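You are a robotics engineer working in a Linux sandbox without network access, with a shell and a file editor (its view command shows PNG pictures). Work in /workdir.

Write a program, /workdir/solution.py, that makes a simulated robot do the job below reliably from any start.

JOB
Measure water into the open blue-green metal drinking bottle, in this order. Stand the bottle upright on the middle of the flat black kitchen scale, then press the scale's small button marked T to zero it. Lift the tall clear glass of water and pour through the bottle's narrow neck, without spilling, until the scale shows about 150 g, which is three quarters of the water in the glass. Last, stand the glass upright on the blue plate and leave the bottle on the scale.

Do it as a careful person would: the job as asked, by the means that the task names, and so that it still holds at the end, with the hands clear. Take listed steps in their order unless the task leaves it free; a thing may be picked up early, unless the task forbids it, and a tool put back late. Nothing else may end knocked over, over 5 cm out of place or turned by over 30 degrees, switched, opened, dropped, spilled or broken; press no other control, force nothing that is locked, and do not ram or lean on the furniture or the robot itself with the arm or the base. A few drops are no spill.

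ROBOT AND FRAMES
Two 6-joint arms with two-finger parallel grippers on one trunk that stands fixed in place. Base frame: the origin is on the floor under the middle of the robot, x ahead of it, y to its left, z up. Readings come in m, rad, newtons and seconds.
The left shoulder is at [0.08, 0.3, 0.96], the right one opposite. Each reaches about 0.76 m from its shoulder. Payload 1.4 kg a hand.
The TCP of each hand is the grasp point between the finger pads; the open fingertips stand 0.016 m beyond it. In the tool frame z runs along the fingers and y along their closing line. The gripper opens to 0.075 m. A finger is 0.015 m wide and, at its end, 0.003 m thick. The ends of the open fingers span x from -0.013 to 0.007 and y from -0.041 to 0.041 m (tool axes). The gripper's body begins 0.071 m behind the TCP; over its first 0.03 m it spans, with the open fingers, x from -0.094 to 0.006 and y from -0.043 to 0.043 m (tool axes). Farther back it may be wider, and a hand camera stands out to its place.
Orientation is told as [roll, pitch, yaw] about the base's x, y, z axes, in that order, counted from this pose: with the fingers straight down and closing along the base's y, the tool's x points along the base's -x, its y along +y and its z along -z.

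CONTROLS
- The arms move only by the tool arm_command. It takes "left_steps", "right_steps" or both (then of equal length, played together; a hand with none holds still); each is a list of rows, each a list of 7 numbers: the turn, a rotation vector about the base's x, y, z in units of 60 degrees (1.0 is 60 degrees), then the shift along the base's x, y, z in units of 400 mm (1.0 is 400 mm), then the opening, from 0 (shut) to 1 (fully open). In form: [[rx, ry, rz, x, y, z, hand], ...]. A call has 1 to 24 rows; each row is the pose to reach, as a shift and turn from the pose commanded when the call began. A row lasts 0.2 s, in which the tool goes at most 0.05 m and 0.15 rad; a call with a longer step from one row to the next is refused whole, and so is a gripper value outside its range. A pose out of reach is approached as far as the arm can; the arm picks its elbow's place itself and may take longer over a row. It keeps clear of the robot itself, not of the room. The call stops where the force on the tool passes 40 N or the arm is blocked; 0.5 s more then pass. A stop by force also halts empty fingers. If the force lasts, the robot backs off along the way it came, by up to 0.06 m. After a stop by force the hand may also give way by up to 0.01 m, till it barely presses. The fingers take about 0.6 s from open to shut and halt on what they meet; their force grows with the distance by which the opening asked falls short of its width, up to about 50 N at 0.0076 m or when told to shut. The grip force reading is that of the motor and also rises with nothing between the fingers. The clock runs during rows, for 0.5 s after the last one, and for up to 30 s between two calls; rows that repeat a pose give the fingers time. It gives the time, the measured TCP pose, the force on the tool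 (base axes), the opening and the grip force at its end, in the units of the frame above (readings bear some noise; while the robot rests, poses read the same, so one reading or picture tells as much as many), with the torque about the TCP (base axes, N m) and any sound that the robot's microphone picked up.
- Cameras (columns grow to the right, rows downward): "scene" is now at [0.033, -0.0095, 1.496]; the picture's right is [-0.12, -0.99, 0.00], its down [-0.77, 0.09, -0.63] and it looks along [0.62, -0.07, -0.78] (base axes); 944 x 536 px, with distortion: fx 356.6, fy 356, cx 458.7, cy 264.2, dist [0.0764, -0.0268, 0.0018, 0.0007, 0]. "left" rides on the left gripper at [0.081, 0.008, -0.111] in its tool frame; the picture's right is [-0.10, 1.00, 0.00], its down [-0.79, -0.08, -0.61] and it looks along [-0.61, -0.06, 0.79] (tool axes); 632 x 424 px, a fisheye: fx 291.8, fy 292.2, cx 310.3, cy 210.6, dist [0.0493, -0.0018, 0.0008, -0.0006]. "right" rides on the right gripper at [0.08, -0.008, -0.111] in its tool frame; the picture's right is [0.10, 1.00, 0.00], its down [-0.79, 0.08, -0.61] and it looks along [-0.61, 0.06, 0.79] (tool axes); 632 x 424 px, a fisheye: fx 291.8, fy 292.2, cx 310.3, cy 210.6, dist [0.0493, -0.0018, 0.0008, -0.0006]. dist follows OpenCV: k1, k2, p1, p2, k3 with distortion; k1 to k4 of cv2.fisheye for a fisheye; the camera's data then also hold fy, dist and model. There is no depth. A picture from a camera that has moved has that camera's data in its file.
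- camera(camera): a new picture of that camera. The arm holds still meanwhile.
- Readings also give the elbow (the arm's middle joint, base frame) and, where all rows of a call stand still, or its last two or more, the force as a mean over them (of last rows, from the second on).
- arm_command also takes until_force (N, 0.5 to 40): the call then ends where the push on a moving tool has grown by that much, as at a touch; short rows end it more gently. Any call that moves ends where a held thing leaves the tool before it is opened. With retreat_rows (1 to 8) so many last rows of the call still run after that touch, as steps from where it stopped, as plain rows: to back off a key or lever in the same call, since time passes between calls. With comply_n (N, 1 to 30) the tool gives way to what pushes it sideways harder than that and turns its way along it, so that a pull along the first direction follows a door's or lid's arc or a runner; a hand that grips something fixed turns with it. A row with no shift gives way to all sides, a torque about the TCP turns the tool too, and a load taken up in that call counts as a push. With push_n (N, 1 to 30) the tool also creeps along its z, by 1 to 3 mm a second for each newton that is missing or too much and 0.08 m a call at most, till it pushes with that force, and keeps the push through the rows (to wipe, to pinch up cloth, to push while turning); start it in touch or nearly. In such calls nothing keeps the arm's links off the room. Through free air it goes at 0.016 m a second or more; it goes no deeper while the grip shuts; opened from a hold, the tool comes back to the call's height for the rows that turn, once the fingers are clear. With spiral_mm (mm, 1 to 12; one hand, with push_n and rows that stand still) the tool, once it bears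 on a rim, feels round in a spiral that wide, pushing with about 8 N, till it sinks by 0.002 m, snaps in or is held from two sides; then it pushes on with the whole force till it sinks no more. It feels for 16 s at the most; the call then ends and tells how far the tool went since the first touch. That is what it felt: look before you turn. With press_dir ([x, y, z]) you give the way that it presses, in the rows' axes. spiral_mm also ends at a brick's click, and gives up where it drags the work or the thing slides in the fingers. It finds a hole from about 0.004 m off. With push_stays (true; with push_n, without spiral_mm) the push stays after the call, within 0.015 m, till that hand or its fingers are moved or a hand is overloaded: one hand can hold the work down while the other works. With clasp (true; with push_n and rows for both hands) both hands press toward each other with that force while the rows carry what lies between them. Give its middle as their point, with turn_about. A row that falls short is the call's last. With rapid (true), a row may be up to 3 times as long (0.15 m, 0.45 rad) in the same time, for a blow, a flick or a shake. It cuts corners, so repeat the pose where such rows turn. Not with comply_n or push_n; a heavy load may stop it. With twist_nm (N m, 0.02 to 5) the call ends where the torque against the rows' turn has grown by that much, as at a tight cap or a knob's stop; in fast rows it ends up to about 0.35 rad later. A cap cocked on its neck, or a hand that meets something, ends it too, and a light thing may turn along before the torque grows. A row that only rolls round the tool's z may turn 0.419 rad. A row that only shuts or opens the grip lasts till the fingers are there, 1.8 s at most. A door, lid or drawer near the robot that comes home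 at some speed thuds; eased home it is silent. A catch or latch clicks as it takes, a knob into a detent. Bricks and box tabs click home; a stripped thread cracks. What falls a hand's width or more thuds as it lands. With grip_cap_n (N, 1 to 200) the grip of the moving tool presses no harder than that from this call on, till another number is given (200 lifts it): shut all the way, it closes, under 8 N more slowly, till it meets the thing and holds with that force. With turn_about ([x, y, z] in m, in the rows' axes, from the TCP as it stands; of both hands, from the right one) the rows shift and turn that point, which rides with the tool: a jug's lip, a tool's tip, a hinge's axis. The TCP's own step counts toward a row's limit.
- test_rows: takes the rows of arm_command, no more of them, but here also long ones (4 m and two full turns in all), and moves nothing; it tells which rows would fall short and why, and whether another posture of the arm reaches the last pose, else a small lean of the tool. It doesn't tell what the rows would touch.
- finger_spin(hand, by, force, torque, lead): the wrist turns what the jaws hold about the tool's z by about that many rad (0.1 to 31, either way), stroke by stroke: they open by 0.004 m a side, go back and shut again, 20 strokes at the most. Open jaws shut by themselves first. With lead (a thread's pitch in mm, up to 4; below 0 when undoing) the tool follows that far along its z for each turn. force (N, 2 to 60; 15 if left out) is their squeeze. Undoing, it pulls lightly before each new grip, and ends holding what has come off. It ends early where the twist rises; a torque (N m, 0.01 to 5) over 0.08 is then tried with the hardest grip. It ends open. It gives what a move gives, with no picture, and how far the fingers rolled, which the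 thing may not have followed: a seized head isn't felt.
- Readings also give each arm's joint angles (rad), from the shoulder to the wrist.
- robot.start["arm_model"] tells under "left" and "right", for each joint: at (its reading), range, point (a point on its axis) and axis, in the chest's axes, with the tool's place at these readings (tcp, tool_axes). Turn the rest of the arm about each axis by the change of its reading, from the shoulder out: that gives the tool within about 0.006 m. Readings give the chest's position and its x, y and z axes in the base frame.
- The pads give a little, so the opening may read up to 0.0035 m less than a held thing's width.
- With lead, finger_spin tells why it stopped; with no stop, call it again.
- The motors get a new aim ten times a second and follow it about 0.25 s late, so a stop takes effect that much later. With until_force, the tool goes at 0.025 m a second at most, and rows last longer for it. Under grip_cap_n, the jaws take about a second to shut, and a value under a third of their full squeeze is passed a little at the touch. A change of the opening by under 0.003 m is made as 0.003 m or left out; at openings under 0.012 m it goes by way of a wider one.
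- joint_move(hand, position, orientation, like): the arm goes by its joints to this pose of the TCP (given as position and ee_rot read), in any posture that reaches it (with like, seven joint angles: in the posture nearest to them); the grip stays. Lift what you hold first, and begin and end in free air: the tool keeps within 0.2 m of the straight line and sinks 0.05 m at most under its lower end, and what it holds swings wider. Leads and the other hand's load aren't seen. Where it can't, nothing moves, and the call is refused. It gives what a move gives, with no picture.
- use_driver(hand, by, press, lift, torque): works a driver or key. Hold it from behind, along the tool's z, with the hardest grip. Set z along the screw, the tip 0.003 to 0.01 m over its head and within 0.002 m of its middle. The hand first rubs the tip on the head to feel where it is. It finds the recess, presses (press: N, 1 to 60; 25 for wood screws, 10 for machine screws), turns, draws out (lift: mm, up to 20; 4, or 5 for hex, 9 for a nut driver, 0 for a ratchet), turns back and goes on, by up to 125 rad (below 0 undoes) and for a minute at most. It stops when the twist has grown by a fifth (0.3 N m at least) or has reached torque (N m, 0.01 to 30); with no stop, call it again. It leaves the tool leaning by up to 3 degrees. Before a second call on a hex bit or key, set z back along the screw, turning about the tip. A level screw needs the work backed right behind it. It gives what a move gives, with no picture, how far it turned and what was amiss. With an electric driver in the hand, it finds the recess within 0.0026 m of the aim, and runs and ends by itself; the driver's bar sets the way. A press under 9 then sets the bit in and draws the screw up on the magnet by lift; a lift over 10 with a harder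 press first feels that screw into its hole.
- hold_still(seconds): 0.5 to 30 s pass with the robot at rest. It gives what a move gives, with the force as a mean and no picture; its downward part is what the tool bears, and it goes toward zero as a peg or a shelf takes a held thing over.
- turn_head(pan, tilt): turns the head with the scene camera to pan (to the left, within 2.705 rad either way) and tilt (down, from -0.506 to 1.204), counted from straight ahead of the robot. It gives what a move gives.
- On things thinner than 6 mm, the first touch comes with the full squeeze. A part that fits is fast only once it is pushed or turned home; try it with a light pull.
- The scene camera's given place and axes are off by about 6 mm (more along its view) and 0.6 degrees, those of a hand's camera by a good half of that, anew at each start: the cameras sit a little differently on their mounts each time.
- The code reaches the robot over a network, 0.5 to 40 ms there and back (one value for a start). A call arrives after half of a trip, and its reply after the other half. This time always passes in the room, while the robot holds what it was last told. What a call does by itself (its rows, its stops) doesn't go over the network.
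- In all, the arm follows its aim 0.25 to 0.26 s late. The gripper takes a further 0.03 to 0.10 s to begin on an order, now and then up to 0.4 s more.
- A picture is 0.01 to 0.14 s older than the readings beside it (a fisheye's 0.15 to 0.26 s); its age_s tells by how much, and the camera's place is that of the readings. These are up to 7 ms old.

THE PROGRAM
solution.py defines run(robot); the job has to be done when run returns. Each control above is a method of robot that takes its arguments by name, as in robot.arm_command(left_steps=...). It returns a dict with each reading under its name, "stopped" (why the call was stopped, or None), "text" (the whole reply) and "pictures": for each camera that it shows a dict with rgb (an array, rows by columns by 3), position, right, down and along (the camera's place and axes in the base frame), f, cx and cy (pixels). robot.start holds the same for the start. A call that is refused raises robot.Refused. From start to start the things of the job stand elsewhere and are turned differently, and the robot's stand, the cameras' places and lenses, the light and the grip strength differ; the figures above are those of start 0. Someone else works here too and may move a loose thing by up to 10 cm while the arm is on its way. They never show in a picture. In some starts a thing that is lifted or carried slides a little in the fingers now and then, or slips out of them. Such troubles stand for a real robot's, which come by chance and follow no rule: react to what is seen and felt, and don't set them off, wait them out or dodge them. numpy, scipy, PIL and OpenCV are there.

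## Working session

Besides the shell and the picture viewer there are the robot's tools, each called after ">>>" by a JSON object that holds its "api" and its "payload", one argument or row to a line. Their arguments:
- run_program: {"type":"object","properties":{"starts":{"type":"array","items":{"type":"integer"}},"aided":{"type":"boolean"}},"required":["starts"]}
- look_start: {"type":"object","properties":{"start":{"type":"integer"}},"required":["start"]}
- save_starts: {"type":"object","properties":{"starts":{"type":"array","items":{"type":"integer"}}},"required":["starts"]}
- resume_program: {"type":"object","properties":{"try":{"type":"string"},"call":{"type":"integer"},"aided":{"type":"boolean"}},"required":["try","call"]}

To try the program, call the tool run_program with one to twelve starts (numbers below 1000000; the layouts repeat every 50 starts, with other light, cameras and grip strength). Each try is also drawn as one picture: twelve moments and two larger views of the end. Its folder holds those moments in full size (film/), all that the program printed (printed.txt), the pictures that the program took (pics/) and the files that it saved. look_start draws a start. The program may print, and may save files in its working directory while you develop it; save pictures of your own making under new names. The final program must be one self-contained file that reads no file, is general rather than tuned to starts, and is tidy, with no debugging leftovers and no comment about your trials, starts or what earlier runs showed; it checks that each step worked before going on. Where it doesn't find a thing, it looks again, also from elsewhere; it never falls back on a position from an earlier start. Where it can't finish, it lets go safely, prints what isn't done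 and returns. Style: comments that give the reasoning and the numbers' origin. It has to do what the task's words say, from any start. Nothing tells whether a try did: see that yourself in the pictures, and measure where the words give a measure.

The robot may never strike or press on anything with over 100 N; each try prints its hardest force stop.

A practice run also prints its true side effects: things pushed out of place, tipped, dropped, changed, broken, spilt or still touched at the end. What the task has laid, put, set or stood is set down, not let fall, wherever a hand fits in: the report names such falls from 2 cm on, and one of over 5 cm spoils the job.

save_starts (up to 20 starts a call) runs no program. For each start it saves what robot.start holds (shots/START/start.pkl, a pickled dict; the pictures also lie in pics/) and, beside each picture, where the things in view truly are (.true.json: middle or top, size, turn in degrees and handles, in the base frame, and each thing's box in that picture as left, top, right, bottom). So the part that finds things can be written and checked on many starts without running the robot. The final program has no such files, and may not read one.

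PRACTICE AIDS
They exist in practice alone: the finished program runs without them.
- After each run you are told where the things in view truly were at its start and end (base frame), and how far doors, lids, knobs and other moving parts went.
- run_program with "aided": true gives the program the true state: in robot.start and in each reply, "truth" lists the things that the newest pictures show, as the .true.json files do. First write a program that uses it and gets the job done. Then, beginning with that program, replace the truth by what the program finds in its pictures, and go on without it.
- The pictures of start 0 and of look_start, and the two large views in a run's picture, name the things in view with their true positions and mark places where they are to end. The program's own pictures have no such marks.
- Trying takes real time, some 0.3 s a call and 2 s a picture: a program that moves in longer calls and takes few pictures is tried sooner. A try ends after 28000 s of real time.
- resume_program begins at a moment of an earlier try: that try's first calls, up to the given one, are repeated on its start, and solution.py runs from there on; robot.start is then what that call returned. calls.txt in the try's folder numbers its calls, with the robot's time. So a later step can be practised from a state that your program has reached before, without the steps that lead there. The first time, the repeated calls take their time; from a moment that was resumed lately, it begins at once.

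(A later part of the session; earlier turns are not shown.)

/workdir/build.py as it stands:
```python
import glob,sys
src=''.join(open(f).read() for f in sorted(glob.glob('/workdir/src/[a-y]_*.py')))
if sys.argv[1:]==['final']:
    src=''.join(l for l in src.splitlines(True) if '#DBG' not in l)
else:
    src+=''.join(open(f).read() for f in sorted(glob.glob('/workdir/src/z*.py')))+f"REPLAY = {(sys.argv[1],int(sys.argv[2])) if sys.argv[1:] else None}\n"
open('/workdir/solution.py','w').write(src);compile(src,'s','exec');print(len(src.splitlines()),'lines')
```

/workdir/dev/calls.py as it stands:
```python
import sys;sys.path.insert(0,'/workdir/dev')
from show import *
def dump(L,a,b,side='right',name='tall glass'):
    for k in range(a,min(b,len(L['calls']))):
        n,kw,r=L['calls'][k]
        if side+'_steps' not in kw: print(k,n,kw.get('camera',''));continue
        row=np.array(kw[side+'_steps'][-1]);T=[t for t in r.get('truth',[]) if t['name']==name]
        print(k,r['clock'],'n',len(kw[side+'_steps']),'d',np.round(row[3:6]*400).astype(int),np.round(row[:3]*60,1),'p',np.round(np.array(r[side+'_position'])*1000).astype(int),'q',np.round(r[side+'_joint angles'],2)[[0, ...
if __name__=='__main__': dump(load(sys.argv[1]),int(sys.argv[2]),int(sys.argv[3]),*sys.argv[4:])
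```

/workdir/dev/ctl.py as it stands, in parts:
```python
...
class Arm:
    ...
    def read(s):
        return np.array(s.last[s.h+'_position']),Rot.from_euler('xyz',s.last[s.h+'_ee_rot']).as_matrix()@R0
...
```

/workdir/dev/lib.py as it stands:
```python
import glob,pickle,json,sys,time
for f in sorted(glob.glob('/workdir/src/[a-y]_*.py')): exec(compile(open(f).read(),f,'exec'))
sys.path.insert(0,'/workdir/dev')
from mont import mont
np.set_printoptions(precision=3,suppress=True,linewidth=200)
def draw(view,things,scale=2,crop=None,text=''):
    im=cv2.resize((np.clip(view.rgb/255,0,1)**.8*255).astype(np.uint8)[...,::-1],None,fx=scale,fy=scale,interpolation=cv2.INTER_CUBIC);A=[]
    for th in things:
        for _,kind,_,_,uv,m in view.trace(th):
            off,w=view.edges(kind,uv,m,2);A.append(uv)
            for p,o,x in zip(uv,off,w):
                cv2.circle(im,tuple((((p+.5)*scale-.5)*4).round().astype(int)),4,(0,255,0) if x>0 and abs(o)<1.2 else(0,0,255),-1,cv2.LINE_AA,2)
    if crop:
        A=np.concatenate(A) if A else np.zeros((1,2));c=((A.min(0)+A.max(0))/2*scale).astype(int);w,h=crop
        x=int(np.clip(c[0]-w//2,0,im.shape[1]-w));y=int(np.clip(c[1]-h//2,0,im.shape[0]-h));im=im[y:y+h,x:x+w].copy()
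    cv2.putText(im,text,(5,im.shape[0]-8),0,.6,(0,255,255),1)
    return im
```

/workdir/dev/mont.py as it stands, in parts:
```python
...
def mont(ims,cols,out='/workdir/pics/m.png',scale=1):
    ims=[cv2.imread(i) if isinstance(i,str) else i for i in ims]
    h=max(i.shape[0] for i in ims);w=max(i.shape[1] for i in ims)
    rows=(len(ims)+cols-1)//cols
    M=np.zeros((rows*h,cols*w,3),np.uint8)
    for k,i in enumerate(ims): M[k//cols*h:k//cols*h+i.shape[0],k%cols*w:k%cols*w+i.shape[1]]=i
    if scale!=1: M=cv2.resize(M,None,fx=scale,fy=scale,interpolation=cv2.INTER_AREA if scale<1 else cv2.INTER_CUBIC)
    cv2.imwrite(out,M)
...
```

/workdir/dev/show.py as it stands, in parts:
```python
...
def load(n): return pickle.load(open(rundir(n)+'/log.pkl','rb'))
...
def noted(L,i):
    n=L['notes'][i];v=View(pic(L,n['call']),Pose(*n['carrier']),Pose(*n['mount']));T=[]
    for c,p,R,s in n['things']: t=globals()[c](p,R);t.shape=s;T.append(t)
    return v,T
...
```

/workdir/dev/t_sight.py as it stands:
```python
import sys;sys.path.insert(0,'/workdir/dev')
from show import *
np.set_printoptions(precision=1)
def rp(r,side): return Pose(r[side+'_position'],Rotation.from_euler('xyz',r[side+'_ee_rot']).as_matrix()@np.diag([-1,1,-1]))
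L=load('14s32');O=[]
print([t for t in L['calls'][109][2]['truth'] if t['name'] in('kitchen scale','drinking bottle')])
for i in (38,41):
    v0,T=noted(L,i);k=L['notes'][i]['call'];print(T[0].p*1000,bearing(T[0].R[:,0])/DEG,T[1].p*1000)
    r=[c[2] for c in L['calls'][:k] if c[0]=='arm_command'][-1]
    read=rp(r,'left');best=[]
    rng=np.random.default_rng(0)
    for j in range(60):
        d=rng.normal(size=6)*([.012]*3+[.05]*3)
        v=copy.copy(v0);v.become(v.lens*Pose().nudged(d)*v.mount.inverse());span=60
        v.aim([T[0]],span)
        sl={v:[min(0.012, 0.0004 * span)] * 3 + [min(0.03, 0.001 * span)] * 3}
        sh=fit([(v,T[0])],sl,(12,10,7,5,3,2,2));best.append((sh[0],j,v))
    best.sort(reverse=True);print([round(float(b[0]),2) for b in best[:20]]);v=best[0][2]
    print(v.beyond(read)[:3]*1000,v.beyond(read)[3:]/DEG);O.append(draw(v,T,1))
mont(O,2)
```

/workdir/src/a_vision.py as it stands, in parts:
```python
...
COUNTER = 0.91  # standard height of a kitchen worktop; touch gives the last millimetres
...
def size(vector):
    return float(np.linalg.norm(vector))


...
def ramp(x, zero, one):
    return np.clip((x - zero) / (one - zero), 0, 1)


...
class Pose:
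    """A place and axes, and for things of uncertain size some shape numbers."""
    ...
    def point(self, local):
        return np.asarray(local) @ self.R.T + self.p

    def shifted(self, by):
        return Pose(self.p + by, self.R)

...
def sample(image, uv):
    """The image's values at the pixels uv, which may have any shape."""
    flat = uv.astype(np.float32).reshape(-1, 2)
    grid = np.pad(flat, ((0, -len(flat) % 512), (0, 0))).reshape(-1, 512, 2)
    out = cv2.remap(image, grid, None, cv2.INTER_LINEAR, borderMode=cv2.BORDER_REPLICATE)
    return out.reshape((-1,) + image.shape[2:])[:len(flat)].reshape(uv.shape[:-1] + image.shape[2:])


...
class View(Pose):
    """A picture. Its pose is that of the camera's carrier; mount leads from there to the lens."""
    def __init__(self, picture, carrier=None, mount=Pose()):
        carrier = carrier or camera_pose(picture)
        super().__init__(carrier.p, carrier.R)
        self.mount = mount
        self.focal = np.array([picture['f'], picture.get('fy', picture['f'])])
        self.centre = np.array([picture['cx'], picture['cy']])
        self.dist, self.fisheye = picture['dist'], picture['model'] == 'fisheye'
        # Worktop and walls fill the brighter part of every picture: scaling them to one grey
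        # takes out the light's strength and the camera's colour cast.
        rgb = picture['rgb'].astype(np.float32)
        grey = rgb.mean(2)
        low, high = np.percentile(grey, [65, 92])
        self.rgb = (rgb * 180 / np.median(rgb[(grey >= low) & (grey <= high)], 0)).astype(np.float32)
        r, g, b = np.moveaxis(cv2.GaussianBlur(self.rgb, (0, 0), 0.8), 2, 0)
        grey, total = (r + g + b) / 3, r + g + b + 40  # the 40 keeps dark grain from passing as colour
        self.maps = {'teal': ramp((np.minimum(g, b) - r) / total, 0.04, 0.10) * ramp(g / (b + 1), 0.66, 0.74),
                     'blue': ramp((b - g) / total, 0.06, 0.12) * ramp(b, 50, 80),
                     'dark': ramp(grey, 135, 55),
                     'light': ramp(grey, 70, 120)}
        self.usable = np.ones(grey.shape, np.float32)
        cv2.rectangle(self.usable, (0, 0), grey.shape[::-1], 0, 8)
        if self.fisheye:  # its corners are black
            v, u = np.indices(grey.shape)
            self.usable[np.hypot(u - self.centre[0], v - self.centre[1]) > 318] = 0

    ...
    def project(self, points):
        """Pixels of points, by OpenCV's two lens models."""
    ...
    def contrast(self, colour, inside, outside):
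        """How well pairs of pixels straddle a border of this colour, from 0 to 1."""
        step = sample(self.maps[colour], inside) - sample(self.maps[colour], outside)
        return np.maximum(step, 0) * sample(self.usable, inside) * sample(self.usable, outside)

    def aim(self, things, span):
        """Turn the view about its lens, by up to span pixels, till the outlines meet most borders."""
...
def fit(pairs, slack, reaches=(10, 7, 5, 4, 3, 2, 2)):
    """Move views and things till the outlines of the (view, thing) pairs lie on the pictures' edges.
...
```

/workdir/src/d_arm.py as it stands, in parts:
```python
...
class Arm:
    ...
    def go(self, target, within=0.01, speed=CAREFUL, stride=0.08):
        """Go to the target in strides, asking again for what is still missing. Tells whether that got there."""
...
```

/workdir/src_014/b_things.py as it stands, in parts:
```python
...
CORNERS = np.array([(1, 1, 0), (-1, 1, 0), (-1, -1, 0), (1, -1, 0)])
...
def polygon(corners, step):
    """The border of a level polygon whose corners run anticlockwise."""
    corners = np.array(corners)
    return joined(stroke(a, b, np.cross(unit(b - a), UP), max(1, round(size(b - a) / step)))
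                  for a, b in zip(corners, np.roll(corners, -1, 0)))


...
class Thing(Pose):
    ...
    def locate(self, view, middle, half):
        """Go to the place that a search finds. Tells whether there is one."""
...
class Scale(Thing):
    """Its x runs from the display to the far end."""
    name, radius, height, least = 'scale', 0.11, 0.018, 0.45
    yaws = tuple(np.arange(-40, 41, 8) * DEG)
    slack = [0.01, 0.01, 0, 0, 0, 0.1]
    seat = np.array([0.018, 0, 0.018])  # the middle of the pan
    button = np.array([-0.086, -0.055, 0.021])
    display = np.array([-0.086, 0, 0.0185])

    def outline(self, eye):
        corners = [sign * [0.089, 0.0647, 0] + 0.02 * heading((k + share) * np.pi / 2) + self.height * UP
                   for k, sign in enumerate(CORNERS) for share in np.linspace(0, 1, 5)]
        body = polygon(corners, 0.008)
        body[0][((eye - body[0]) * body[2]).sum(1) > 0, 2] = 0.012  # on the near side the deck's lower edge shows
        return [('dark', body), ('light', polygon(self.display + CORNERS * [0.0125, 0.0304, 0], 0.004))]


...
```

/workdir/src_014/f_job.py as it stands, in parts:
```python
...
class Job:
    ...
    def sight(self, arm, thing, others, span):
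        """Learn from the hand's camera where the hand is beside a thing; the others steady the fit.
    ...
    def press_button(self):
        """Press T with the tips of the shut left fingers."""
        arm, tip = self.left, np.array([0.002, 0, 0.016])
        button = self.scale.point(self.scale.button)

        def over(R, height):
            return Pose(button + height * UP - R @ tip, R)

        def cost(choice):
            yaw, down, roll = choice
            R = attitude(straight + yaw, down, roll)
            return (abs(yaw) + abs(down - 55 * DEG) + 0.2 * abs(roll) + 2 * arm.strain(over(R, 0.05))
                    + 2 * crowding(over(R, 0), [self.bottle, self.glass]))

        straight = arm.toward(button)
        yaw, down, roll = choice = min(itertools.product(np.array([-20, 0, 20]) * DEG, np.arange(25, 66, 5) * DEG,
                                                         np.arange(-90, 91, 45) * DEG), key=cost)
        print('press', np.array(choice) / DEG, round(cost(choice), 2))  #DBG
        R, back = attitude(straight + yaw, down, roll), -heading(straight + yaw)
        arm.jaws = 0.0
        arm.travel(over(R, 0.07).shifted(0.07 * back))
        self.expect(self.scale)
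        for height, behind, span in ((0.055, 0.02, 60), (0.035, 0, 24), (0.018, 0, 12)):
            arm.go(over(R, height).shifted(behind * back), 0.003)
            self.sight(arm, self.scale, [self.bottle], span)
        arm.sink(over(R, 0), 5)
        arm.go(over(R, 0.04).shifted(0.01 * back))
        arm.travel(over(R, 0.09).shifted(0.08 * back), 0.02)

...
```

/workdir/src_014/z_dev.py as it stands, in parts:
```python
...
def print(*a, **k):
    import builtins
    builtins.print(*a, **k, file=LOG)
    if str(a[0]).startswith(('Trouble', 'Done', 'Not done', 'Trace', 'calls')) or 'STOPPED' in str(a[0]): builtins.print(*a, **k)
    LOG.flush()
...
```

View /workdir/pics/m.png

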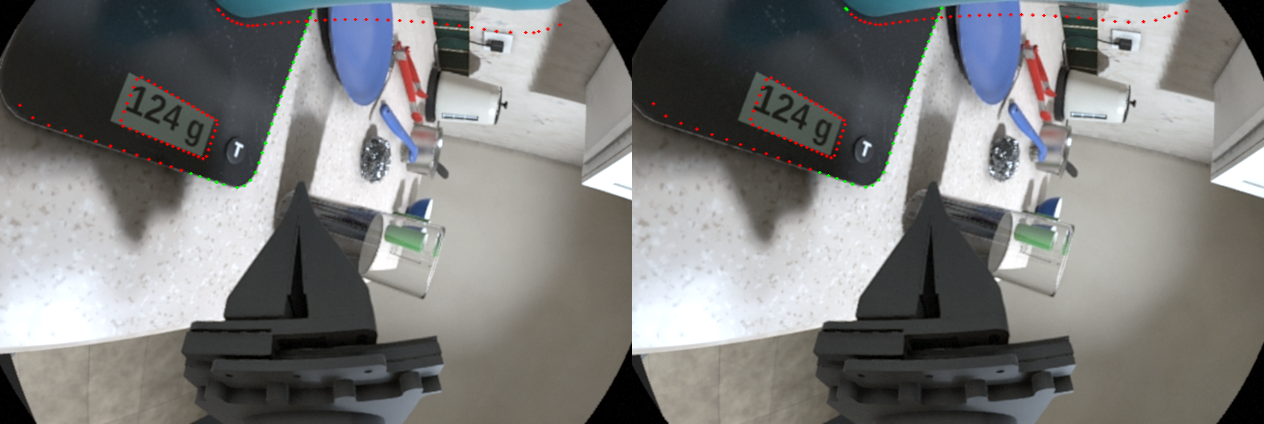

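```bash
cd /workdir && cat > /tmp/t.py <<'E'
import sys;sys.path.insert(0,'/workdir/dev')
from show import *
np.set_printoptions(precision=0)
L=load('14s32');v,T=noted(L,38);g=v.rgb.mean(2)
for n,(x,y) in dict(disp=(122,105),disp2=(195,145),deck=(160,70),deck2=(110,125),deck3=(60,60),shadow=(120,165),cnt=(200,200),cnt2=(40,140)).items(): print(n,g[y-1:y+2,x-1:x+2].mean().round(),end='; ')
print()
for run in ('14s0','14s4','14s6','11s2','10s1'):
    L=load(run);o=[]
    for i,n in enumerate(L['notes']):
        if n['tag'] in('sight','weigh') and n['things'][0][0]=='Scale':
            v,T=noted(L,i);s=T[0];g=v.rgb.mean(2)
            f=lambda P:np.percentile(sample(g,v.project(s.point(P))),[10,90]).round().astype(int).tolist()
            o.append((f(polygon(s.display+CORNERS*[.0105,.028,0],.004)[0]),f(polygon(s.display+CORNERS*[.016,.034,0],.004)[0])))
    print(run,o[:4],o[-1:])
E
python3 /tmp/t.py; cat dev/t_survey.py dev/t_disp.py
```

```text
disp 65.0; disp2 37.0; deck 40.0; deck2 17.0; deck3 19.0; shadow 51.0; cnt 198.0; cnt2 51.0; 
14s0 [([127, 152], [22, 36]), ([125, 134], [23, 45]), ([85, 131], [11, 59]), ([35, 154], [29, 45])] [([88, 158], [29, 39])]
14s4 [([158, 188], [33, 50]), ([142, 175], [34, 72]), ([102, 156], [31, 90]), ([120, 162], [37, 45])] [([109, 162], [37, 45])]
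14s6 [([156, 182], [30, 46]), ([161, 171], [27, 43]), ([141, 160], [27, 42]), ([91, 156], [33, 42])] [([43, 155], [28, 38])]
11s2 [([156, 173], [30, 46]), ([120, 152], [26, 51]), ([109, 150], [26, 60]), ([105, 157], [32, 39])] [([138, 159], [32, 39])]
10s1 [([163, 173], [32, 169]), ([147, 162], [29, 44]), ([103, 149], [27, 54]), ([85, 131], [21, 86])] [([142, 197], [36, 44])]
import sys;sys.path.insert(0,'dev')
from lib import *
for s in range(40):
    st=pickle.load(open(f'shots/{s}/start.pkl','rb'));v=View(st['pictures']['scene'])
    T=json.load(open(f'shots/{s}/pics/000_scene.true.json'))['things'];o=f'{s:2d}';t0=time.time();TH=[]
    for cls,n in((Scale,'kitchen scale'),(Bottle,'drinking bottle'),(Glass,'tall glass'),(Plate,'side plate')):
        th=cls();ok=th.locate(v,np.array([.6,0,COUNTER]),(.32,.55));c=[np.array(t['centre'][:2]) for t in T if t['name']==n]
        if ok: TH.append((th,c))
        if cls is Glass or not ok: o+=f' {th.dbg}'
    sh=fit([(v,t) for t,_ in TH],{v:[.006]*3+[.01]*3,**{t:[.05,.05]+t.slack[2:] for t,_ in TH}},(4,3,2,2))
    for (th,c),x in zip(TH,sh):
        e=min([th.p[:2]-x for x in c],key=size)*1000 if c else np.array([999,999])
        o+=f' | {x:.2f} {e[0]:3.0f} {e[1]:3.0f}'+(f' L{th.shape[0]*1000:.0f}' if len(th.shape) else '')
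    print(o,f'{time.time()-t0:.1f}s')
import sys;sys.path.insert(0,'dev')
from show import *
LAB={8:{36:0,39:0,45:101,48:35,51:62,54:102,57:111,60:126,63:176,66:175,68:142,13:124,14:124,15:124,17:0},9:{30:0,32:3,34:249,35:152,37:239,40:140,45:164},
10:{31:0,33:4,35:10,36:16,39:37,40:54,43:84,44:96,47:119,51:141,53:204,42:83,46:119,50:141}}
rng=np.random.default_rng(0)
for r,d in LAB.items():
    L=load(r)
    for i,val in d.items():
        v,T=noted(L,i);sc=[t for t in T if isinstance(t,Scale)][0];o=f'{val}:';rgb=v.rgb
        for blur,noise in((0,0),(1.0,5),(1.5,8)):
            v.rgb=(cv2.GaussianBlur(rgb,(0,0),blur) if blur else rgb)+rng.normal(0,noise,rgb.shape).astype(np.float32)
            read_display.dbg=[0,0];t0=time.time();g=read_display(v,sc);o+=f' {"ok" if g==val else g} {read_display.dbg[0]:.2f}/{read_display.dbg[0]-read_display.dbg[1]:.3f}'
        print(o,f'{time.time()-t0:.2f}s')
```

```bash
cd /workdir && python3 - <<'E'
p='src/a_vision.py';s=open(p).read()
s=s.replace("""        self.maps = {'teal'""","""        light = 1.5 * ramp(np.log(grey + 8), np.log(20), np.log(130))  # steps in this stay the same in a shadow
        self.maps = {'teal'""")
s=s.replace("""                     'dark': ramp(grey, 135, 55),
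                     'light': ramp(grey, 70, 120)}""","""                     'dark': ramp(grey, 135, 55), 'light': light, 'black': -light}""")
s=s.replace('''"""How well pairs of pixels straddle a border of this colour, from 0 to 1."""''','''"""How well pairs of pixels straddle a border of this colour, from 0 to 1."""''')
s=s.replace("return np.maximum(step, 0) * sample(self.usable, inside)","return np.clip(step, 0, 1) * sample(self.usable, inside)")
open(p,'w').write(s)
p='src/b_things.py';s=open(p).read()
s=s.replace("return [('dark', body), ('light'","return [('black', body), ('light'")
open(p,'w').write(s)
E
python3 dev/t_sight.py | tail -6; cat > dev/t_scale.py <<'E'
import sys;sys.path.insert(0,'dev')
from show import *
o=[]
for s in range(40):
    st=pickle.load(open(f'shots/{s}/start.pkl','rb'));v=View(st['pictures']['scene'])
    T=json.load(open(f'shots/{s}/pics/000_scene.true.json'))['things']
    th=Scale();ok=th.locate(v,np.array([.6,0,COUNTER]),(.32,.55));c=[np.array(t['centre'][:2]) for t in T if t['name']=='kitchen scale']
    o.append(f'{s}:{th.dbg[0]}/{th.dbg[-1]} {size(th.p[:2]-c[0])*1000:.0f}')
print(' | '.join(o))
for run in ('14s0','14s4','14s6','11s2','10s1','14s32'):
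    L=load(run);o=[]
    for i,n in enumerate(L['notes']):
        if n['tag'] in('sight','LOST') and n['things'][0][0]=='Scale':
            v,T=noted(L,i);v0=Pose(v.p,v.R);v.aim(T[:1],20)
            sh=fit([(v,t) for t in T],{v:[.01]*3+[.025]*3,T[1]:.3*np.array(T[1].slack)},(12,10,7,5,3,2,2));o.append(f'{sh[0]:.2f} {size(v.p-v0.p)*1000:.1f}')
    print(run,o)
E
python3 dev/t_scale.py; python3 dev/t_disp.py | awk '{printf "%s%s,%s,%s ", $1,$2,$4,$6}'
```

```text
[685.4 -41.4 910. ] 0.8643619885995747 [701.2 -39.7 928. ]
[0.91, 0.91, 0.9, 0.9, 0.9, 0.9, 0.9, 0.89, 0.89, 0.89, 0.89, 0.89, 0.89, 0.89, 0.89, 0.89, 0.89, 0.88, 0.88, 0.88]
[4.6 1.8 9.1] [ 3.4 -5.5 -1.4]
[685.4 -41.4 910. ] 0.8671464037089782 [704.  -39.3 928. ]
[0.9, 0.9, 0.9, 0.89, 0.89, 0.89, 0.89, 0.89, 0.89, 0.89, 0.89, 0.89, 0.89, 0.89, 0.89, 0.89, 0.89, 0.88, 0.88, 0.88]
[4.  1.2 9.4] [ 3.5 -5.6 -1.2]
0:ok,ok,ok 0:ok,ok,ok 101:ok,ok,ok 35:ok,ok,ok 62:ok,ok,ok 102:ok,ok,ok 111:ok,ok,ok 126:ok,ok,ok 176:ok,ok,ok 175:ok,ok,ok 142:ok,ok,ok 124:ok,ok,ok 124:ok,ok,ok 124:ok,ok,ok 0:ok,ok,ok 0:ok,ok,ok 3:ok,ok,ok 249:ok,ok,ok 152:ok,ok,ok 239:ok,ok,ok 140:ok,ok,ok 164:ok,ok,ok 0:ok,ok,ok 4:ok,ok,ok 10:ok,ok,ok 16:ok,ok,ok 37:ok,ok,ok 54:ok,ok,ok 84:ok,ok,ok 96:ok,ok,ok 119:ok,ok,ok 141:ok,ok,ok 204:ok,ok,ok 83:ok,ok,ok 119:ok,ok,ok 141:ok,ok,ok Traceback (most recent call last):
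  File "/workdir/dev/t_scale.py", line 8, in <module>
    o.append(f'{s}:{th.dbg[0]}/{th.dbg[-1]} {size(th.p[:2]-c[0])*1000:.0f}')
                                                           ~^^^
IndexError: list index out of range
```

```bash
cd /workdir && sed -i 's/{size(th.p\[:2\]-c\[0\])\*1000:.0f}/{size(th.p[:2]-c[0])*1000 if c else -1:.0f}/' dev/t_scale.py && python3 dev/t_scale.py; grep -n "place\|follow" runs/014_start32/notes.txt | head -3; python3 dev/calls.py 14s32 40 53 left 'drinking bottle' | cut -c1-200
```

```text
0:0.94/0.23 13 | 1:0.97/0.41 5 | 2:0.95/0.43 12 | 3:0.69/0.28 12 | 4:0.9/0.31 9 | 5:0.77/0.27 4 | 6:0.96/0.21 10 | 7:1.0/0.23 15 | 8:0.97/0.43 7 | 9:0.99/0.25 9 | 10:0.88/0.27 10 | 11:0.6/0.25 20 | 12:0.86/0.4 6 | 13:1.0/0.4 8 | 14:0.96/0.4 6 | 15:0.88/0.24 10 | 16:0.89/0.42 10 | 17:0.69/0.27 11 | 18:0.89/0.27 7 | 19:0.93/0.44 8 | 20:1.0/0.4 1 | 21:1.0/0.22 8 | 22:0.91/0.33 7 | 23:0.94/0.19 8 | 24:0.91/0.42 3 | 25:1.0/0.41 13 | 26:0.86/0.4 22 | 27:0.92/0.4 1 | 28:1.0/0.4 4 | 29:0.9/0.43 9 | 30:1.0/0.4 -1 | 31:0.87/0.23 20 | 32:0.96/0.4 11 | 33:0.83/0.39 5 | 34:0.99/0.4 3 | 35:0.99/0.22 6 | 36:0.66/0.27 5 | 37:0.99/0.24 7 | 38:0.83/0.34 13 | 39:0.87/0.22 4
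14s0 ['0.77 0.1', '0.68 0.1', '0.66 0.1']
14s4 ['0.75 0.5', '0.55 0.1', '0.44 0.0']
14s6 ['0.83 0.4', '0.77 0.1', '0.76 0.1']
11s2 ['0.80 0.6', '0.63 0.6', '0.61 0.4']
10s1 ['0.76 0.2', '0.75 0.0', '0.64 0.2', '0.36 0.1', '0.70 4.2', '0.62 2.7']
14s32 ['0.83 6.4', '0.85 4.5', '0.89 5.3', '0.88 5.0']
5:1 c12 follow [0.9,0.43] bo[2. 6.1 0.5]
7:3 c16 follow [0.9,0.47] bo[2. 6.1 0.5]
12:8 c29 follow [0.87,0.39] sc[5.4 8.5 0. ]
40 camera scene
41 54.1 n 4 d [  9  -5 -17] [ 0.2 -0.6  0.1] p [ 705  -46 1060] q [0.46 1.04 0.62 0.   1.47 0.09] F [-2  1  0] 0.0669 ([0.706, -0.045, 1.037], 4) 
42 camera left
43 55.6 n 3 d [ 0 -1 -4] [-0.   0.3  0.3] p [ 705  -47 1055] q [ 0.47  1.05  0.63 -0.    1.48  0.09] F [-10   6  -2] 0.0669 ([0.706, -0.046, 1.033], 3) 
44 56.7 n 3 d [ 0  0 -4] [-0.1 -0.  -0.1] p [ 705  -47 1050] q [ 0.47  1.05  0.66 -0.03  1.48  0.09] F [ 9 -4  1] 0.0669 ([0.706, -0.047, 1.027], 3) 
45 57.8 n 3 d [ 0  1 -4] [-0.   0.2  0.1] p [ 706  -48 1050] q [ 0.47  1.04  0.68 -0.06  1.48  0.1 ] F [-5  3 -3] 0.0669 ([0.707, -0.048, 1.027], 4) 
46 59.0 n 3 d [ 0  0 -4] [-0. -0. -0.] p [ 707  -49 1050] q [ 0.47  1.04  0.7  -0.09  1.48  0.1 ] F [-9  4 -3] 0.0669 ([0.708, -0.048, 1.028], 5) 
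47 60.3 n 4 d [ -1   0 -16] [1.1 2.1 0. ] p [ 706  -48 1049] q [ 0.47  1.04  0.7  -0.08  1.48  0.1 ] F [ 0 -1  0] 0.0669 ([0.707, -0.048, 1.028], 5) 
48 62.0 n 5 d [0 0 0] [0. 0. 0.] p [ 706  -47 1048] q [ 0.47  1.04  0.7  -0.08  1.48  0.1 ] F [0 0 0] 0.075 ([0.713, -0.052, 1.025], 0) 
49 64.1 n 8 d [-52  28  12] [0. 0. 0.] p [ 655  -20 1045] q [ 0.46  0.72  1.25 -0.28  1.48  0.1 ] F [ 3 -2  1] 0.075 ([0.713, -0.052, 1.025], 0) 
50 66.3 n 8 d [-48  26  24] [-0.7 -1.6 -0.2] p [ 606    7 1069] q [ 0.46  0.48  1.57 -0.38  1.47  0.1 ] F [ 2 -1 -1] 0.075 ([0.713, -0.052, 1.025], 0) 
51 69.6 n 14 d [-201  223    4] [ 0.3 10.5 30.8] p [ 404  230 1082] q [ 0.29 -0.56  2.37  0.03  1.83  0.22] F [0 1 0] 0.075 ([0.713, -0.052, 1.025], 0) 
52 72.3 n 11 d [-150  165   -6] [-0.5 13.4 21.9] p [ 255  394 1072] q [-0.62 -0.97  2.31  0.73  1.35  0.  ] F [-1  2 -2] 0.075 ([0.713, -0.052, 1.025], 0) 
```

```bash
cd /workdir && grep -n "sight.*sc\[" runs/014_start4/notes.txt | cut -c1-120 | head -3; python3 - <<'E'
import sys;sys.path.insert(0,'/workdir/dev')
from show import *
O=[]
for run in ('14s4','10s1'):
    L=load(run);I=[i for i,n in enumerate(L['notes']) if n['tag']=='sight' and n['things'][0][0]=='Scale']
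    v,T=noted(L,I[2 if run=='14s4' else 3]);O.append(draw(v,T,1))
mont(O,2)
E
```

```text
23:17 c62 sight [0.78,0.71] err[7.1 0.5 -3.1][0.3 -0.3 1.7] sc[7.6 5.1 0. ] bo[6.5 6. 0.5]
24:18 c64 sight [0.64,0.61] err[8.7 -0.3 -3.6][0.5 -0.2 1.8] sc[7.6 5.1 0. ] bo[4.9 6.2 0.5]
25:19 c67 sight [0.56,0.61] err[9.7 -0.2 -5. ][0.6 -0.3 2. ] sc[7.6 5.1 0. ] bo[5.8 6. 0.5]
```

View /workdir/pics/m.png

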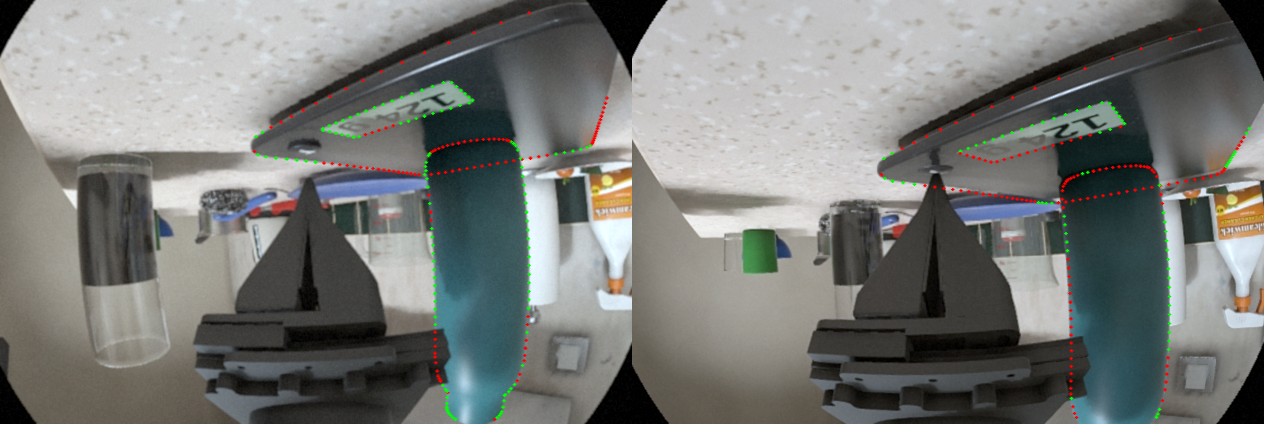

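```bash
cd /workdir && python3 - <<'E'
p='src/b_things.py';s=open(p).read()
s=s.replace("""        body = polygon(corners, 0.008)
        body[0][((eye - body[0]) * body[2]).sum(1) > 0, 2] = 0.012  # on the near side the deck's lower edge shows
        return [('black', body), ('light'""","""        points, tangents, out, _ = polygon(corners, 0.008)
        near = ((eye - points) * out).sum(1) > 0
        points[near, 2] = 0.012  # on the near side the deck's lower edge shows, unless the plinth hides it
        shown = ~near | (eye[2] > 0.1)
        return [('black', (points, tangents, out, shown)),
                ('light'""").replace("unless the plinth hides it","but from low down it merges with the plinth")
s=s.replace("'scale', 0.11, 0.018, 0.45","'scale', 0.11, 0.018, 0.5")
open(p,'w').write(s)
p='src/f_job.py';s=open(p).read()
s=s.replace("""        for height, behind, span in ((0.055, 0.02, 60), (0.035, 0, 24), (0.018, 0, 12)):
            arm.go(over(R, height).shifted(behind * back), 0.003)
            self.sight(arm, self.scale, [self.bottle], span)
""","""        for height, behind, span in ((0.055, 0.02, 60), (0.03, 0, 24)):  # lower down, the glossy deck mirrors the wall
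            arm.go(over(R, height).shifted(behind * back), 0.003)
            self.sight(arm, self.scale, [self.bottle], span)
        arm.go(over(R, 0.018), 0.003)
""")
open(p,'w').write(s)
E
python3 dev/t_scale.py | tail -6; python3 build.py
```

```text
14s0 ['0.77 0.1', '0.78 0.1', '0.75 0.1']
14s4 ['0.75 0.5', '0.59 0.1', '0.46 0.1']
14s6 ['0.83 0.4', '0.76 0.1', '0.73 0.3']
11s2 ['0.80 0.6', '0.69 0.8', '0.69 0.5']
10s1 ['0.76 0.2', '0.74 0.2', '0.70 0.3', '0.36 0.7', '0.70 4.2', '0.62 2.7']
14s32 ['0.83 6.4', '0.85 4.5', '0.89 5.3', '0.88 5.0']
1206 lines
```

```bash
cd /workdir && sed -i 's/(0.03, 0, 24)):  # lower/(0.035, 0, 24)):  # lower/' src/f_job.py && python3 build.py
```

```text
1206 lines
```

>>> {"api": "run_program", "payload": {
  "starts": [0,4,32,17],
  "aided": true
}}

```text
start 0: the program ran to its end; ended at 401 s after 268 calls; force stops 0; side effects: none; picture: runs/020_start0/film.png
truly, at the start (base frame, m): drinking bottle middle [0.598, 0.198, 1.007], turned -147.0 degrees; kitchen scale pan top [0.698, 0.05, 0.928], turned -90.0 degrees; kitchen scale tare button middle [0.594, -0.005, 0.929], slid to -0.0 (shut 0.0, open 0.002); tall glass middle [0.583, -0.177, 0.985], turned -112.0 degrees; side plate middle [0.805, -0.14, 0.92], turned -90.0 degrees; dishwasher power button middle [0.477, 0.288, 0.771], slid to -0.0 (shut 0.0, open 0.002); dishwasher program dial middle [0.468, 0.228, 0.777], turned to 0.0 degrees (shut 0.0, open 240.0); steel scourer middle [0.68, -0.3, 0.926]; dishwasher start button middle [0.477, -0.052, 0.771], slid to -0.0 (shut 0.0, open 0.002); mug middle [0.6, -0.618, 0.957], turned -90.0 degrees; top drawer middle [0.686, -0.51, 0.778], slid to 0.0 (shut 0.0, open 0.475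); kitchen scale middle [0.68, 0.05, 0.919], turned -90.0 degrees; dish brush middle [0.77, -0.42, 0.93], turned -90.0 degrees; teaspoon middle [0.8, -0.27, 0.917], turned -5.0 degrees; second drawer middle [0.686, -0.51, 0.634], slid to 0.0 (shut 0.0, open 0.475); side plate middle [0.835, 0.31, 0.92], turned -90.0 degrees
truly, at the end (base frame, m): drinking bottle middle [0.681, 0.049, 1.025], turned -145.0 degrees; kitchen scale pan top [0.698, 0.05, 0.928], turned -90.0 degrees; kitchen scale tare button middle [0.594, -0.005, 0.929], slid to -0.0 (shut 0.0, open 0.002); tall glass middle [0.647, -0.124, 0.985], turned -111.0 degrees; side plate middle [0.805, -0.14, 0.92], turned -90.0 degrees; dishwasher power button middle [0.477, 0.288, 0.771], slid to -0.0 (shut 0.0, open 0.002); dishwasher program dial middle [0.468, 0.228, 0.777], turned to 0.0 degrees (shut 0.0, open 240.0); mug middle [0.6, -0.618, 0.957], turned -90.0 degrees
truly, parts that move: kitchen scale tare button slides from 0 (shut) to 2 (open) mm: -0 at the start, -0 to 0.8 on the way, -0 at the end; dishwasher power button slides from 0 (shut) to 2 (open) mm: -0 at the start, -0 to -0 on the way, -0 at the end; dishwasher program dial turns from 0 (shut) to 240 (open) degrees: 0 at the start, 0 to 0 on the way, 0 at the end; dishwasher start button slides from 0 (shut) to 2 (open) mm: -0 at the start, -0 to -0 on the way, -0 at the end; top drawer slides from 0 (shut) to 475 (open) mm: 0 at the start, 0 to 0 on the way, 0 at the end; second drawer slides from 0 (shut) to 475 (open) mm: 0 at the start, 0 to 0 on the way, 0 at the end
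c98 STOPPED stopped in row 7 (right hand): the held thing left the tool; the commanded pose is now the measured one
Trouble: the glass slipped out of the fingers.
c143 STOPPED stopped in row 7 (right hand): the arm was blocked; the commanded pose is now the measured one
Trouble: stopped in row 7 (right hand): the arm was blocked; the commanded pose is now the measured one.
c198 STOPPED stopped in row 7 (right hand): the arm was blocked; the commanded pose is now the measured one
Trouble: stopped in row 7 (right hand): the arm was blocked; the commanded pose is now the measured one.
c258 STOPPED stopped in row 10 (right hand): the held thing left the tool; the commanded pose is now the measured one
Trouble: the glass slipped out of the fingers.
Not done: pour 150 g, stand the glass on the blue plate
calls 269 wall 621 began 12:49:37 ended 13:00:29

start 4: the program ran to its end; ended at 586 s after 413 calls; force stops 0; side effects: none; picture: runs/020_start4/film.png
truly, at the start (base frame, m): drinking bottle middle [0.565, 0.119, 1.007], turned 145.0 degrees; kitchen scale pan top [0.598, -0.1, 0.928], turned -90.0 degrees; kitchen scale tare button middle [0.494, -0.155, 0.929], slid to -0.0 (shut 0.0, open 0.002); tall glass middle [0.411, -0.287, 0.985], turned -49.0 degrees; side plate middle [0.705, -0.29, 0.92], turned -90.0 degrees; dishwasher power button middle [0.377, 0.138, 0.771], slid to -0.0 (shut 0.0, open 0.002); dishwasher program dial middle [0.368, 0.078, 0.777], turned to 0.0 degrees (shut 0.0, open 240.0); dishwasher start button middle [0.377, -0.202, 0.771], slid to -0.0 (shut 0.0, open 0.002); steel scourer middle [0.58, -0.45, 0.926]; kitchen scale middle [0.58, -0.1, 0.919], turned -90.0 degrees; top drawer middle [0.586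, -0.66, 0.778], slid to 0.0 (shut 0.0, open 0.475); teaspoon middle [0.7, -0.42, 0.917], turned -5.0 degrees; dish brush middle [0.67, -0.57, 0.93], turned -90.0 degrees; mug middle [0.5, -0.768, 0.957], turned -90.0 degrees; side plate middle [0.735, 0.16, 0.92], turned -90.0 degrees
truly, at the end (base frame, m): drinking bottle middle [0.603, -0.104, 1.025], turned 126.0 degrees; kitchen scale pan top [0.598, -0.1, 0.928], turned -90.0 degrees; kitchen scale tare button middle [0.494, -0.155, 0.929], slid to -0.0 (shut 0.0, open 0.002); tall glass middle [0.513, -0.255, 0.985], turned -28.0 degrees; side plate middle [0.705, -0.29, 0.92], turned -90.0 degrees; steel scourer middle [0.58, -0.45, 0.926]; dishwasher start button middle [0.377, -0.202, 0.771], slid to -0.0 (shut 0.0, open 0.002); dishwasher power button middle [0.377, 0.138, 0.771], slid to -0.0 (shut 0.0, open 0.002)
truly, parts that move: kitchen scale tare button slides from 0 (shut) to 2 (open) mm: -0 at the start, -0 to 0.3 on the way, -0 at the end; dishwasher power button slides from 0 (shut) to 2 (open) mm: -0 at the start, -0 to -0 on the way, -0 at the end; dishwasher program dial turns from 0 (shut) to 240 (open) degrees: 0 at the start, 0 to 0 on the way, 0 at the end; dishwasher start button slides from 0 (shut) to 2 (open) mm: -0 at the start, -0 to -0 on the way, -0 at the end; top drawer slides from 0 (shut) to 475 (open) mm: 0 at the start, 0 to 0 on the way, 0 at the end; wall cupboard light button slides from 0 (shut) to 2 (open) mm: -0 at the start, -0 to -0 on the way, -0 at the end
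c123 STOPPED stopped in row 6 (right hand): the arm was blocked; the commanded pose is now the measured one
Trouble: stopped in row 6 (right hand): the arm was blocked; the commanded pose is now the measured one.
c222 STOPPED stopped in row 5 (right hand): the arm was blocked; the commanded pose is now the measured one
Trouble: stopped in row 5 (right hand): the arm was blocked; the commanded pose is now the measured one.
c339 STOPPED stopped in row 6 (right hand): the arm was blocked; the commanded pose is now the measured one
Trouble: stopped in row 6 (right hand): the arm was blocked; the commanded pose is now the measured one.
c403 STOPPED stopped in row 8 (right hand): the held thing left the tool; the commanded pose is now the measured one
Trouble: the glass slipped out of the fingers.
Not done: pour 150 g, stand the glass on the blue plate
calls 414 wall 1379 began 12:49:35 ended 13:13:29

start 32: the program ran to its end; ended at 241 s after 183 calls; force stops 0; side effects: drinking bottle tipped; picture: runs/020_start32/film.png
truly, at the start (base frame, m): drinking bottle middle [0.553, 0.201, 1.007], turned -30.0 degrees; kitchen scale pan top [0.698, -0.05, 0.928], turned -90.0 degrees; kitchen scale tare button middle [0.594, -0.105, 0.929], slid to -0.0 (shut 0.0, open 0.002); tall glass middle [0.558, -0.227, 0.985], turned -162.0 degrees; side plate middle [0.805, -0.24, 0.92], turned -90.0 degrees; dishwasher power button middle [0.477, 0.188, 0.771], slid to -0.0 (shut 0.0, open 0.002); dishwasher start button middle [0.477, -0.152, 0.771], slid to -0.0 (shut 0.0, open 0.002); dishwasher program dial middle [0.468, 0.128, 0.777], turned to 0.0 degrees (shut 0.0, open 240.0); steel scourer middle [0.68, -0.4, 0.926]; kitchen scale middle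 [0.68, -0.05, 0.919], turned -90.0 degrees; teaspoon middle [0.8, -0.37, 0.917], turned -5.0 degrees; top drawer middle [0.686, -0.61, 0.778], slid to 0.0 (shut 0.0, open 0.475); dish brush middle [0.77, -0.52, 0.93], turned -90.0 degrees
truly, at the end (base frame, m): drinking bottle middle [0.833, 0.033, 0.951], turned -56.0 degrees; kitchen scale pan top [0.682, -0.05, 0.928], turned -88.0 degrees; kitchen scale tare button middle [0.58, -0.108, 0.929], slid to -0.0 (shut 0.0, open 0.002); tall glass middle [0.558, -0.227, 0.985], turned -162.0 degrees; side plate middle [0.805, -0.24, 0.92], turned -90.0 degrees; dishwasher start button middle [0.477, -0.152, 0.771], slid to -0.0 (shut 0.0, open 0.002); steel scourer middle [0.68, -0.4, 0.926]; dishwasher power button middle [0.477, 0.188, 0.771], slid to -0.0 (shut 0.0, open 0.002)
truly, parts that move: kitchen scale tare button slides from 0 (shut) to 2 (open) mm: -0 at the start, -0 to 0.9 on the way, -0 at the end; dishwasher power button slides from 0 (shut) to 2 (open) mm: -0 at the start, -0 to -0 on the way, -0 at the end; dishwasher start button slides from 0 (shut) to 2 (open) mm: -0 at the start, -0 to -0 on the way, -0 at the end; dishwasher program dial turns from 0 (shut) to 240 (open) degrees: 0 at the start, 0 to 0 on the way, 0 at the end; top drawer slides from 0 (shut) to 475 (open) mm: 0 at the start, 0 to 0 on the way, 0 at the end
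Trouble: the left hand does not see the bottle where it should be.
Trouble: the bottle is not to be seen standing.
Trouble: the bottle is not to be seen standing.
Trouble: the bottle is not to be seen standing.
Not done: stand the bottle on the scale, zero the scale, pour 150 g, stand the glass on the blue plate
calls 184 wall 340 began 12:49:37 ended 12:55:40

start 17: the program ran to its end; ended at 310 s after 248 calls; force stops 0; side effects: none; picture: runs/020_start17/film.png
truly, at the start (base frame, m): drinking bottle middle [0.527, 0.178, 1.007], turned 3.0 degrees; kitchen scale pan top [0.548, 0.0, 0.928], turned -90.0 degrees; kitchen scale tare button middle [0.444, -0.055, 0.929], slid to -0.0 (shut 0.0, open 0.002); tall glass middle [0.441, -0.135, 0.985], turned 0.0 degrees; side plate middle [0.655, -0.19, 0.92], turned -90.0 degrees; dishwasher power button middle [0.327, 0.238, 0.771], slid to -0.0 (shut 0.0, open 0.002); dishwasher program dial middle [0.318, 0.178, 0.777], turned to 0.0 degrees (shut 0.0, open 240.0); mug middle [0.45, -0.668, 0.957], turned -90.0 degrees; steel scourer middle [0.53, -0.35, 0.926]; tumbler middle [0.41, -0.77, 0.956], turned -90.0 degrees; kitchen scale middle [0.53, 0.0, 0.919], turned -90.0 degrees; dish brush middle [0.62, -0.47, 0.93], turned -90.0 degrees; side plate middle [0.685, 0.26, 0.92], turned -90.0 degrees; top drawer middle [0.536, -0.56, 0.778], slid to 0.0 (shut 0.0, open 0.475)
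truly, at the end (base frame, m): drinking bottle middle [0.551, -0.001, 1.025], turned -18.0 degrees; kitchen scale pan top [0.548, 0.0, 0.928], turned -90.0 degrees; kitchen scale tare button middle [0.444, -0.055, 0.929], slid to -0.0 (shut 0.0, open 0.002); tall glass middle [0.669, -0.191, 0.991], turned -11.0 degrees; side plate middle [0.655, -0.19, 0.92], turned -90.0 degrees; steel scourer middle [0.53, -0.35, 0.926]; mug middle [0.45, -0.668, 0.957], turned -90.0 degrees; dishwasher power button middle [0.327, 0.238, 0.771], slid to -0.0 (shut 0.0, open 0.002); dishwasher program dial middle [0.318, 0.178, 0.777], turned to 0.0 degrees (shut 0.0, open 240.0); dish brush middle [0.62, -0.47, 0.93], turned -90.0 degrees; tumbler middle [0.41, -0.77, 0.956], turned -90.0 degrees; dishwasher start button middle [0.327, -0.102, 0.771], slid to -0.0 (shut 0.0, open 0.002)
truly, parts that move: kitchen scale tare button slides from 0 (shut) to 2 (open) mm: -0 at the start, -0 to 1.5 on the way, -0 at the end; dishwasher power button slides from 0 (shut) to 2 (open) mm: -0 at the start, -0 to -0 on the way, -0 at the end; dishwasher program dial turns from 0 (shut) to 240 (open) degrees: 0 at the start, 0 to 0 on the way, 0 at the end; top drawer slides from 0 (shut) to 475 (open) mm: 0 at the start, 0 to 0 on the way, 0 at the end; dishwasher start button slides from 0 (shut) to 2 (open) mm: -0 at the start, -0 to -0 on the way, -0 at the end; wall cupboard light button slides from 0 (shut) to 2 (open) mm: -0 at the start, -0 to -0 on the way, -0 at the end
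Done: the scale shows 148 g.
calls 249 wall 1056 began 12:49:38 ended 13:07:57
```

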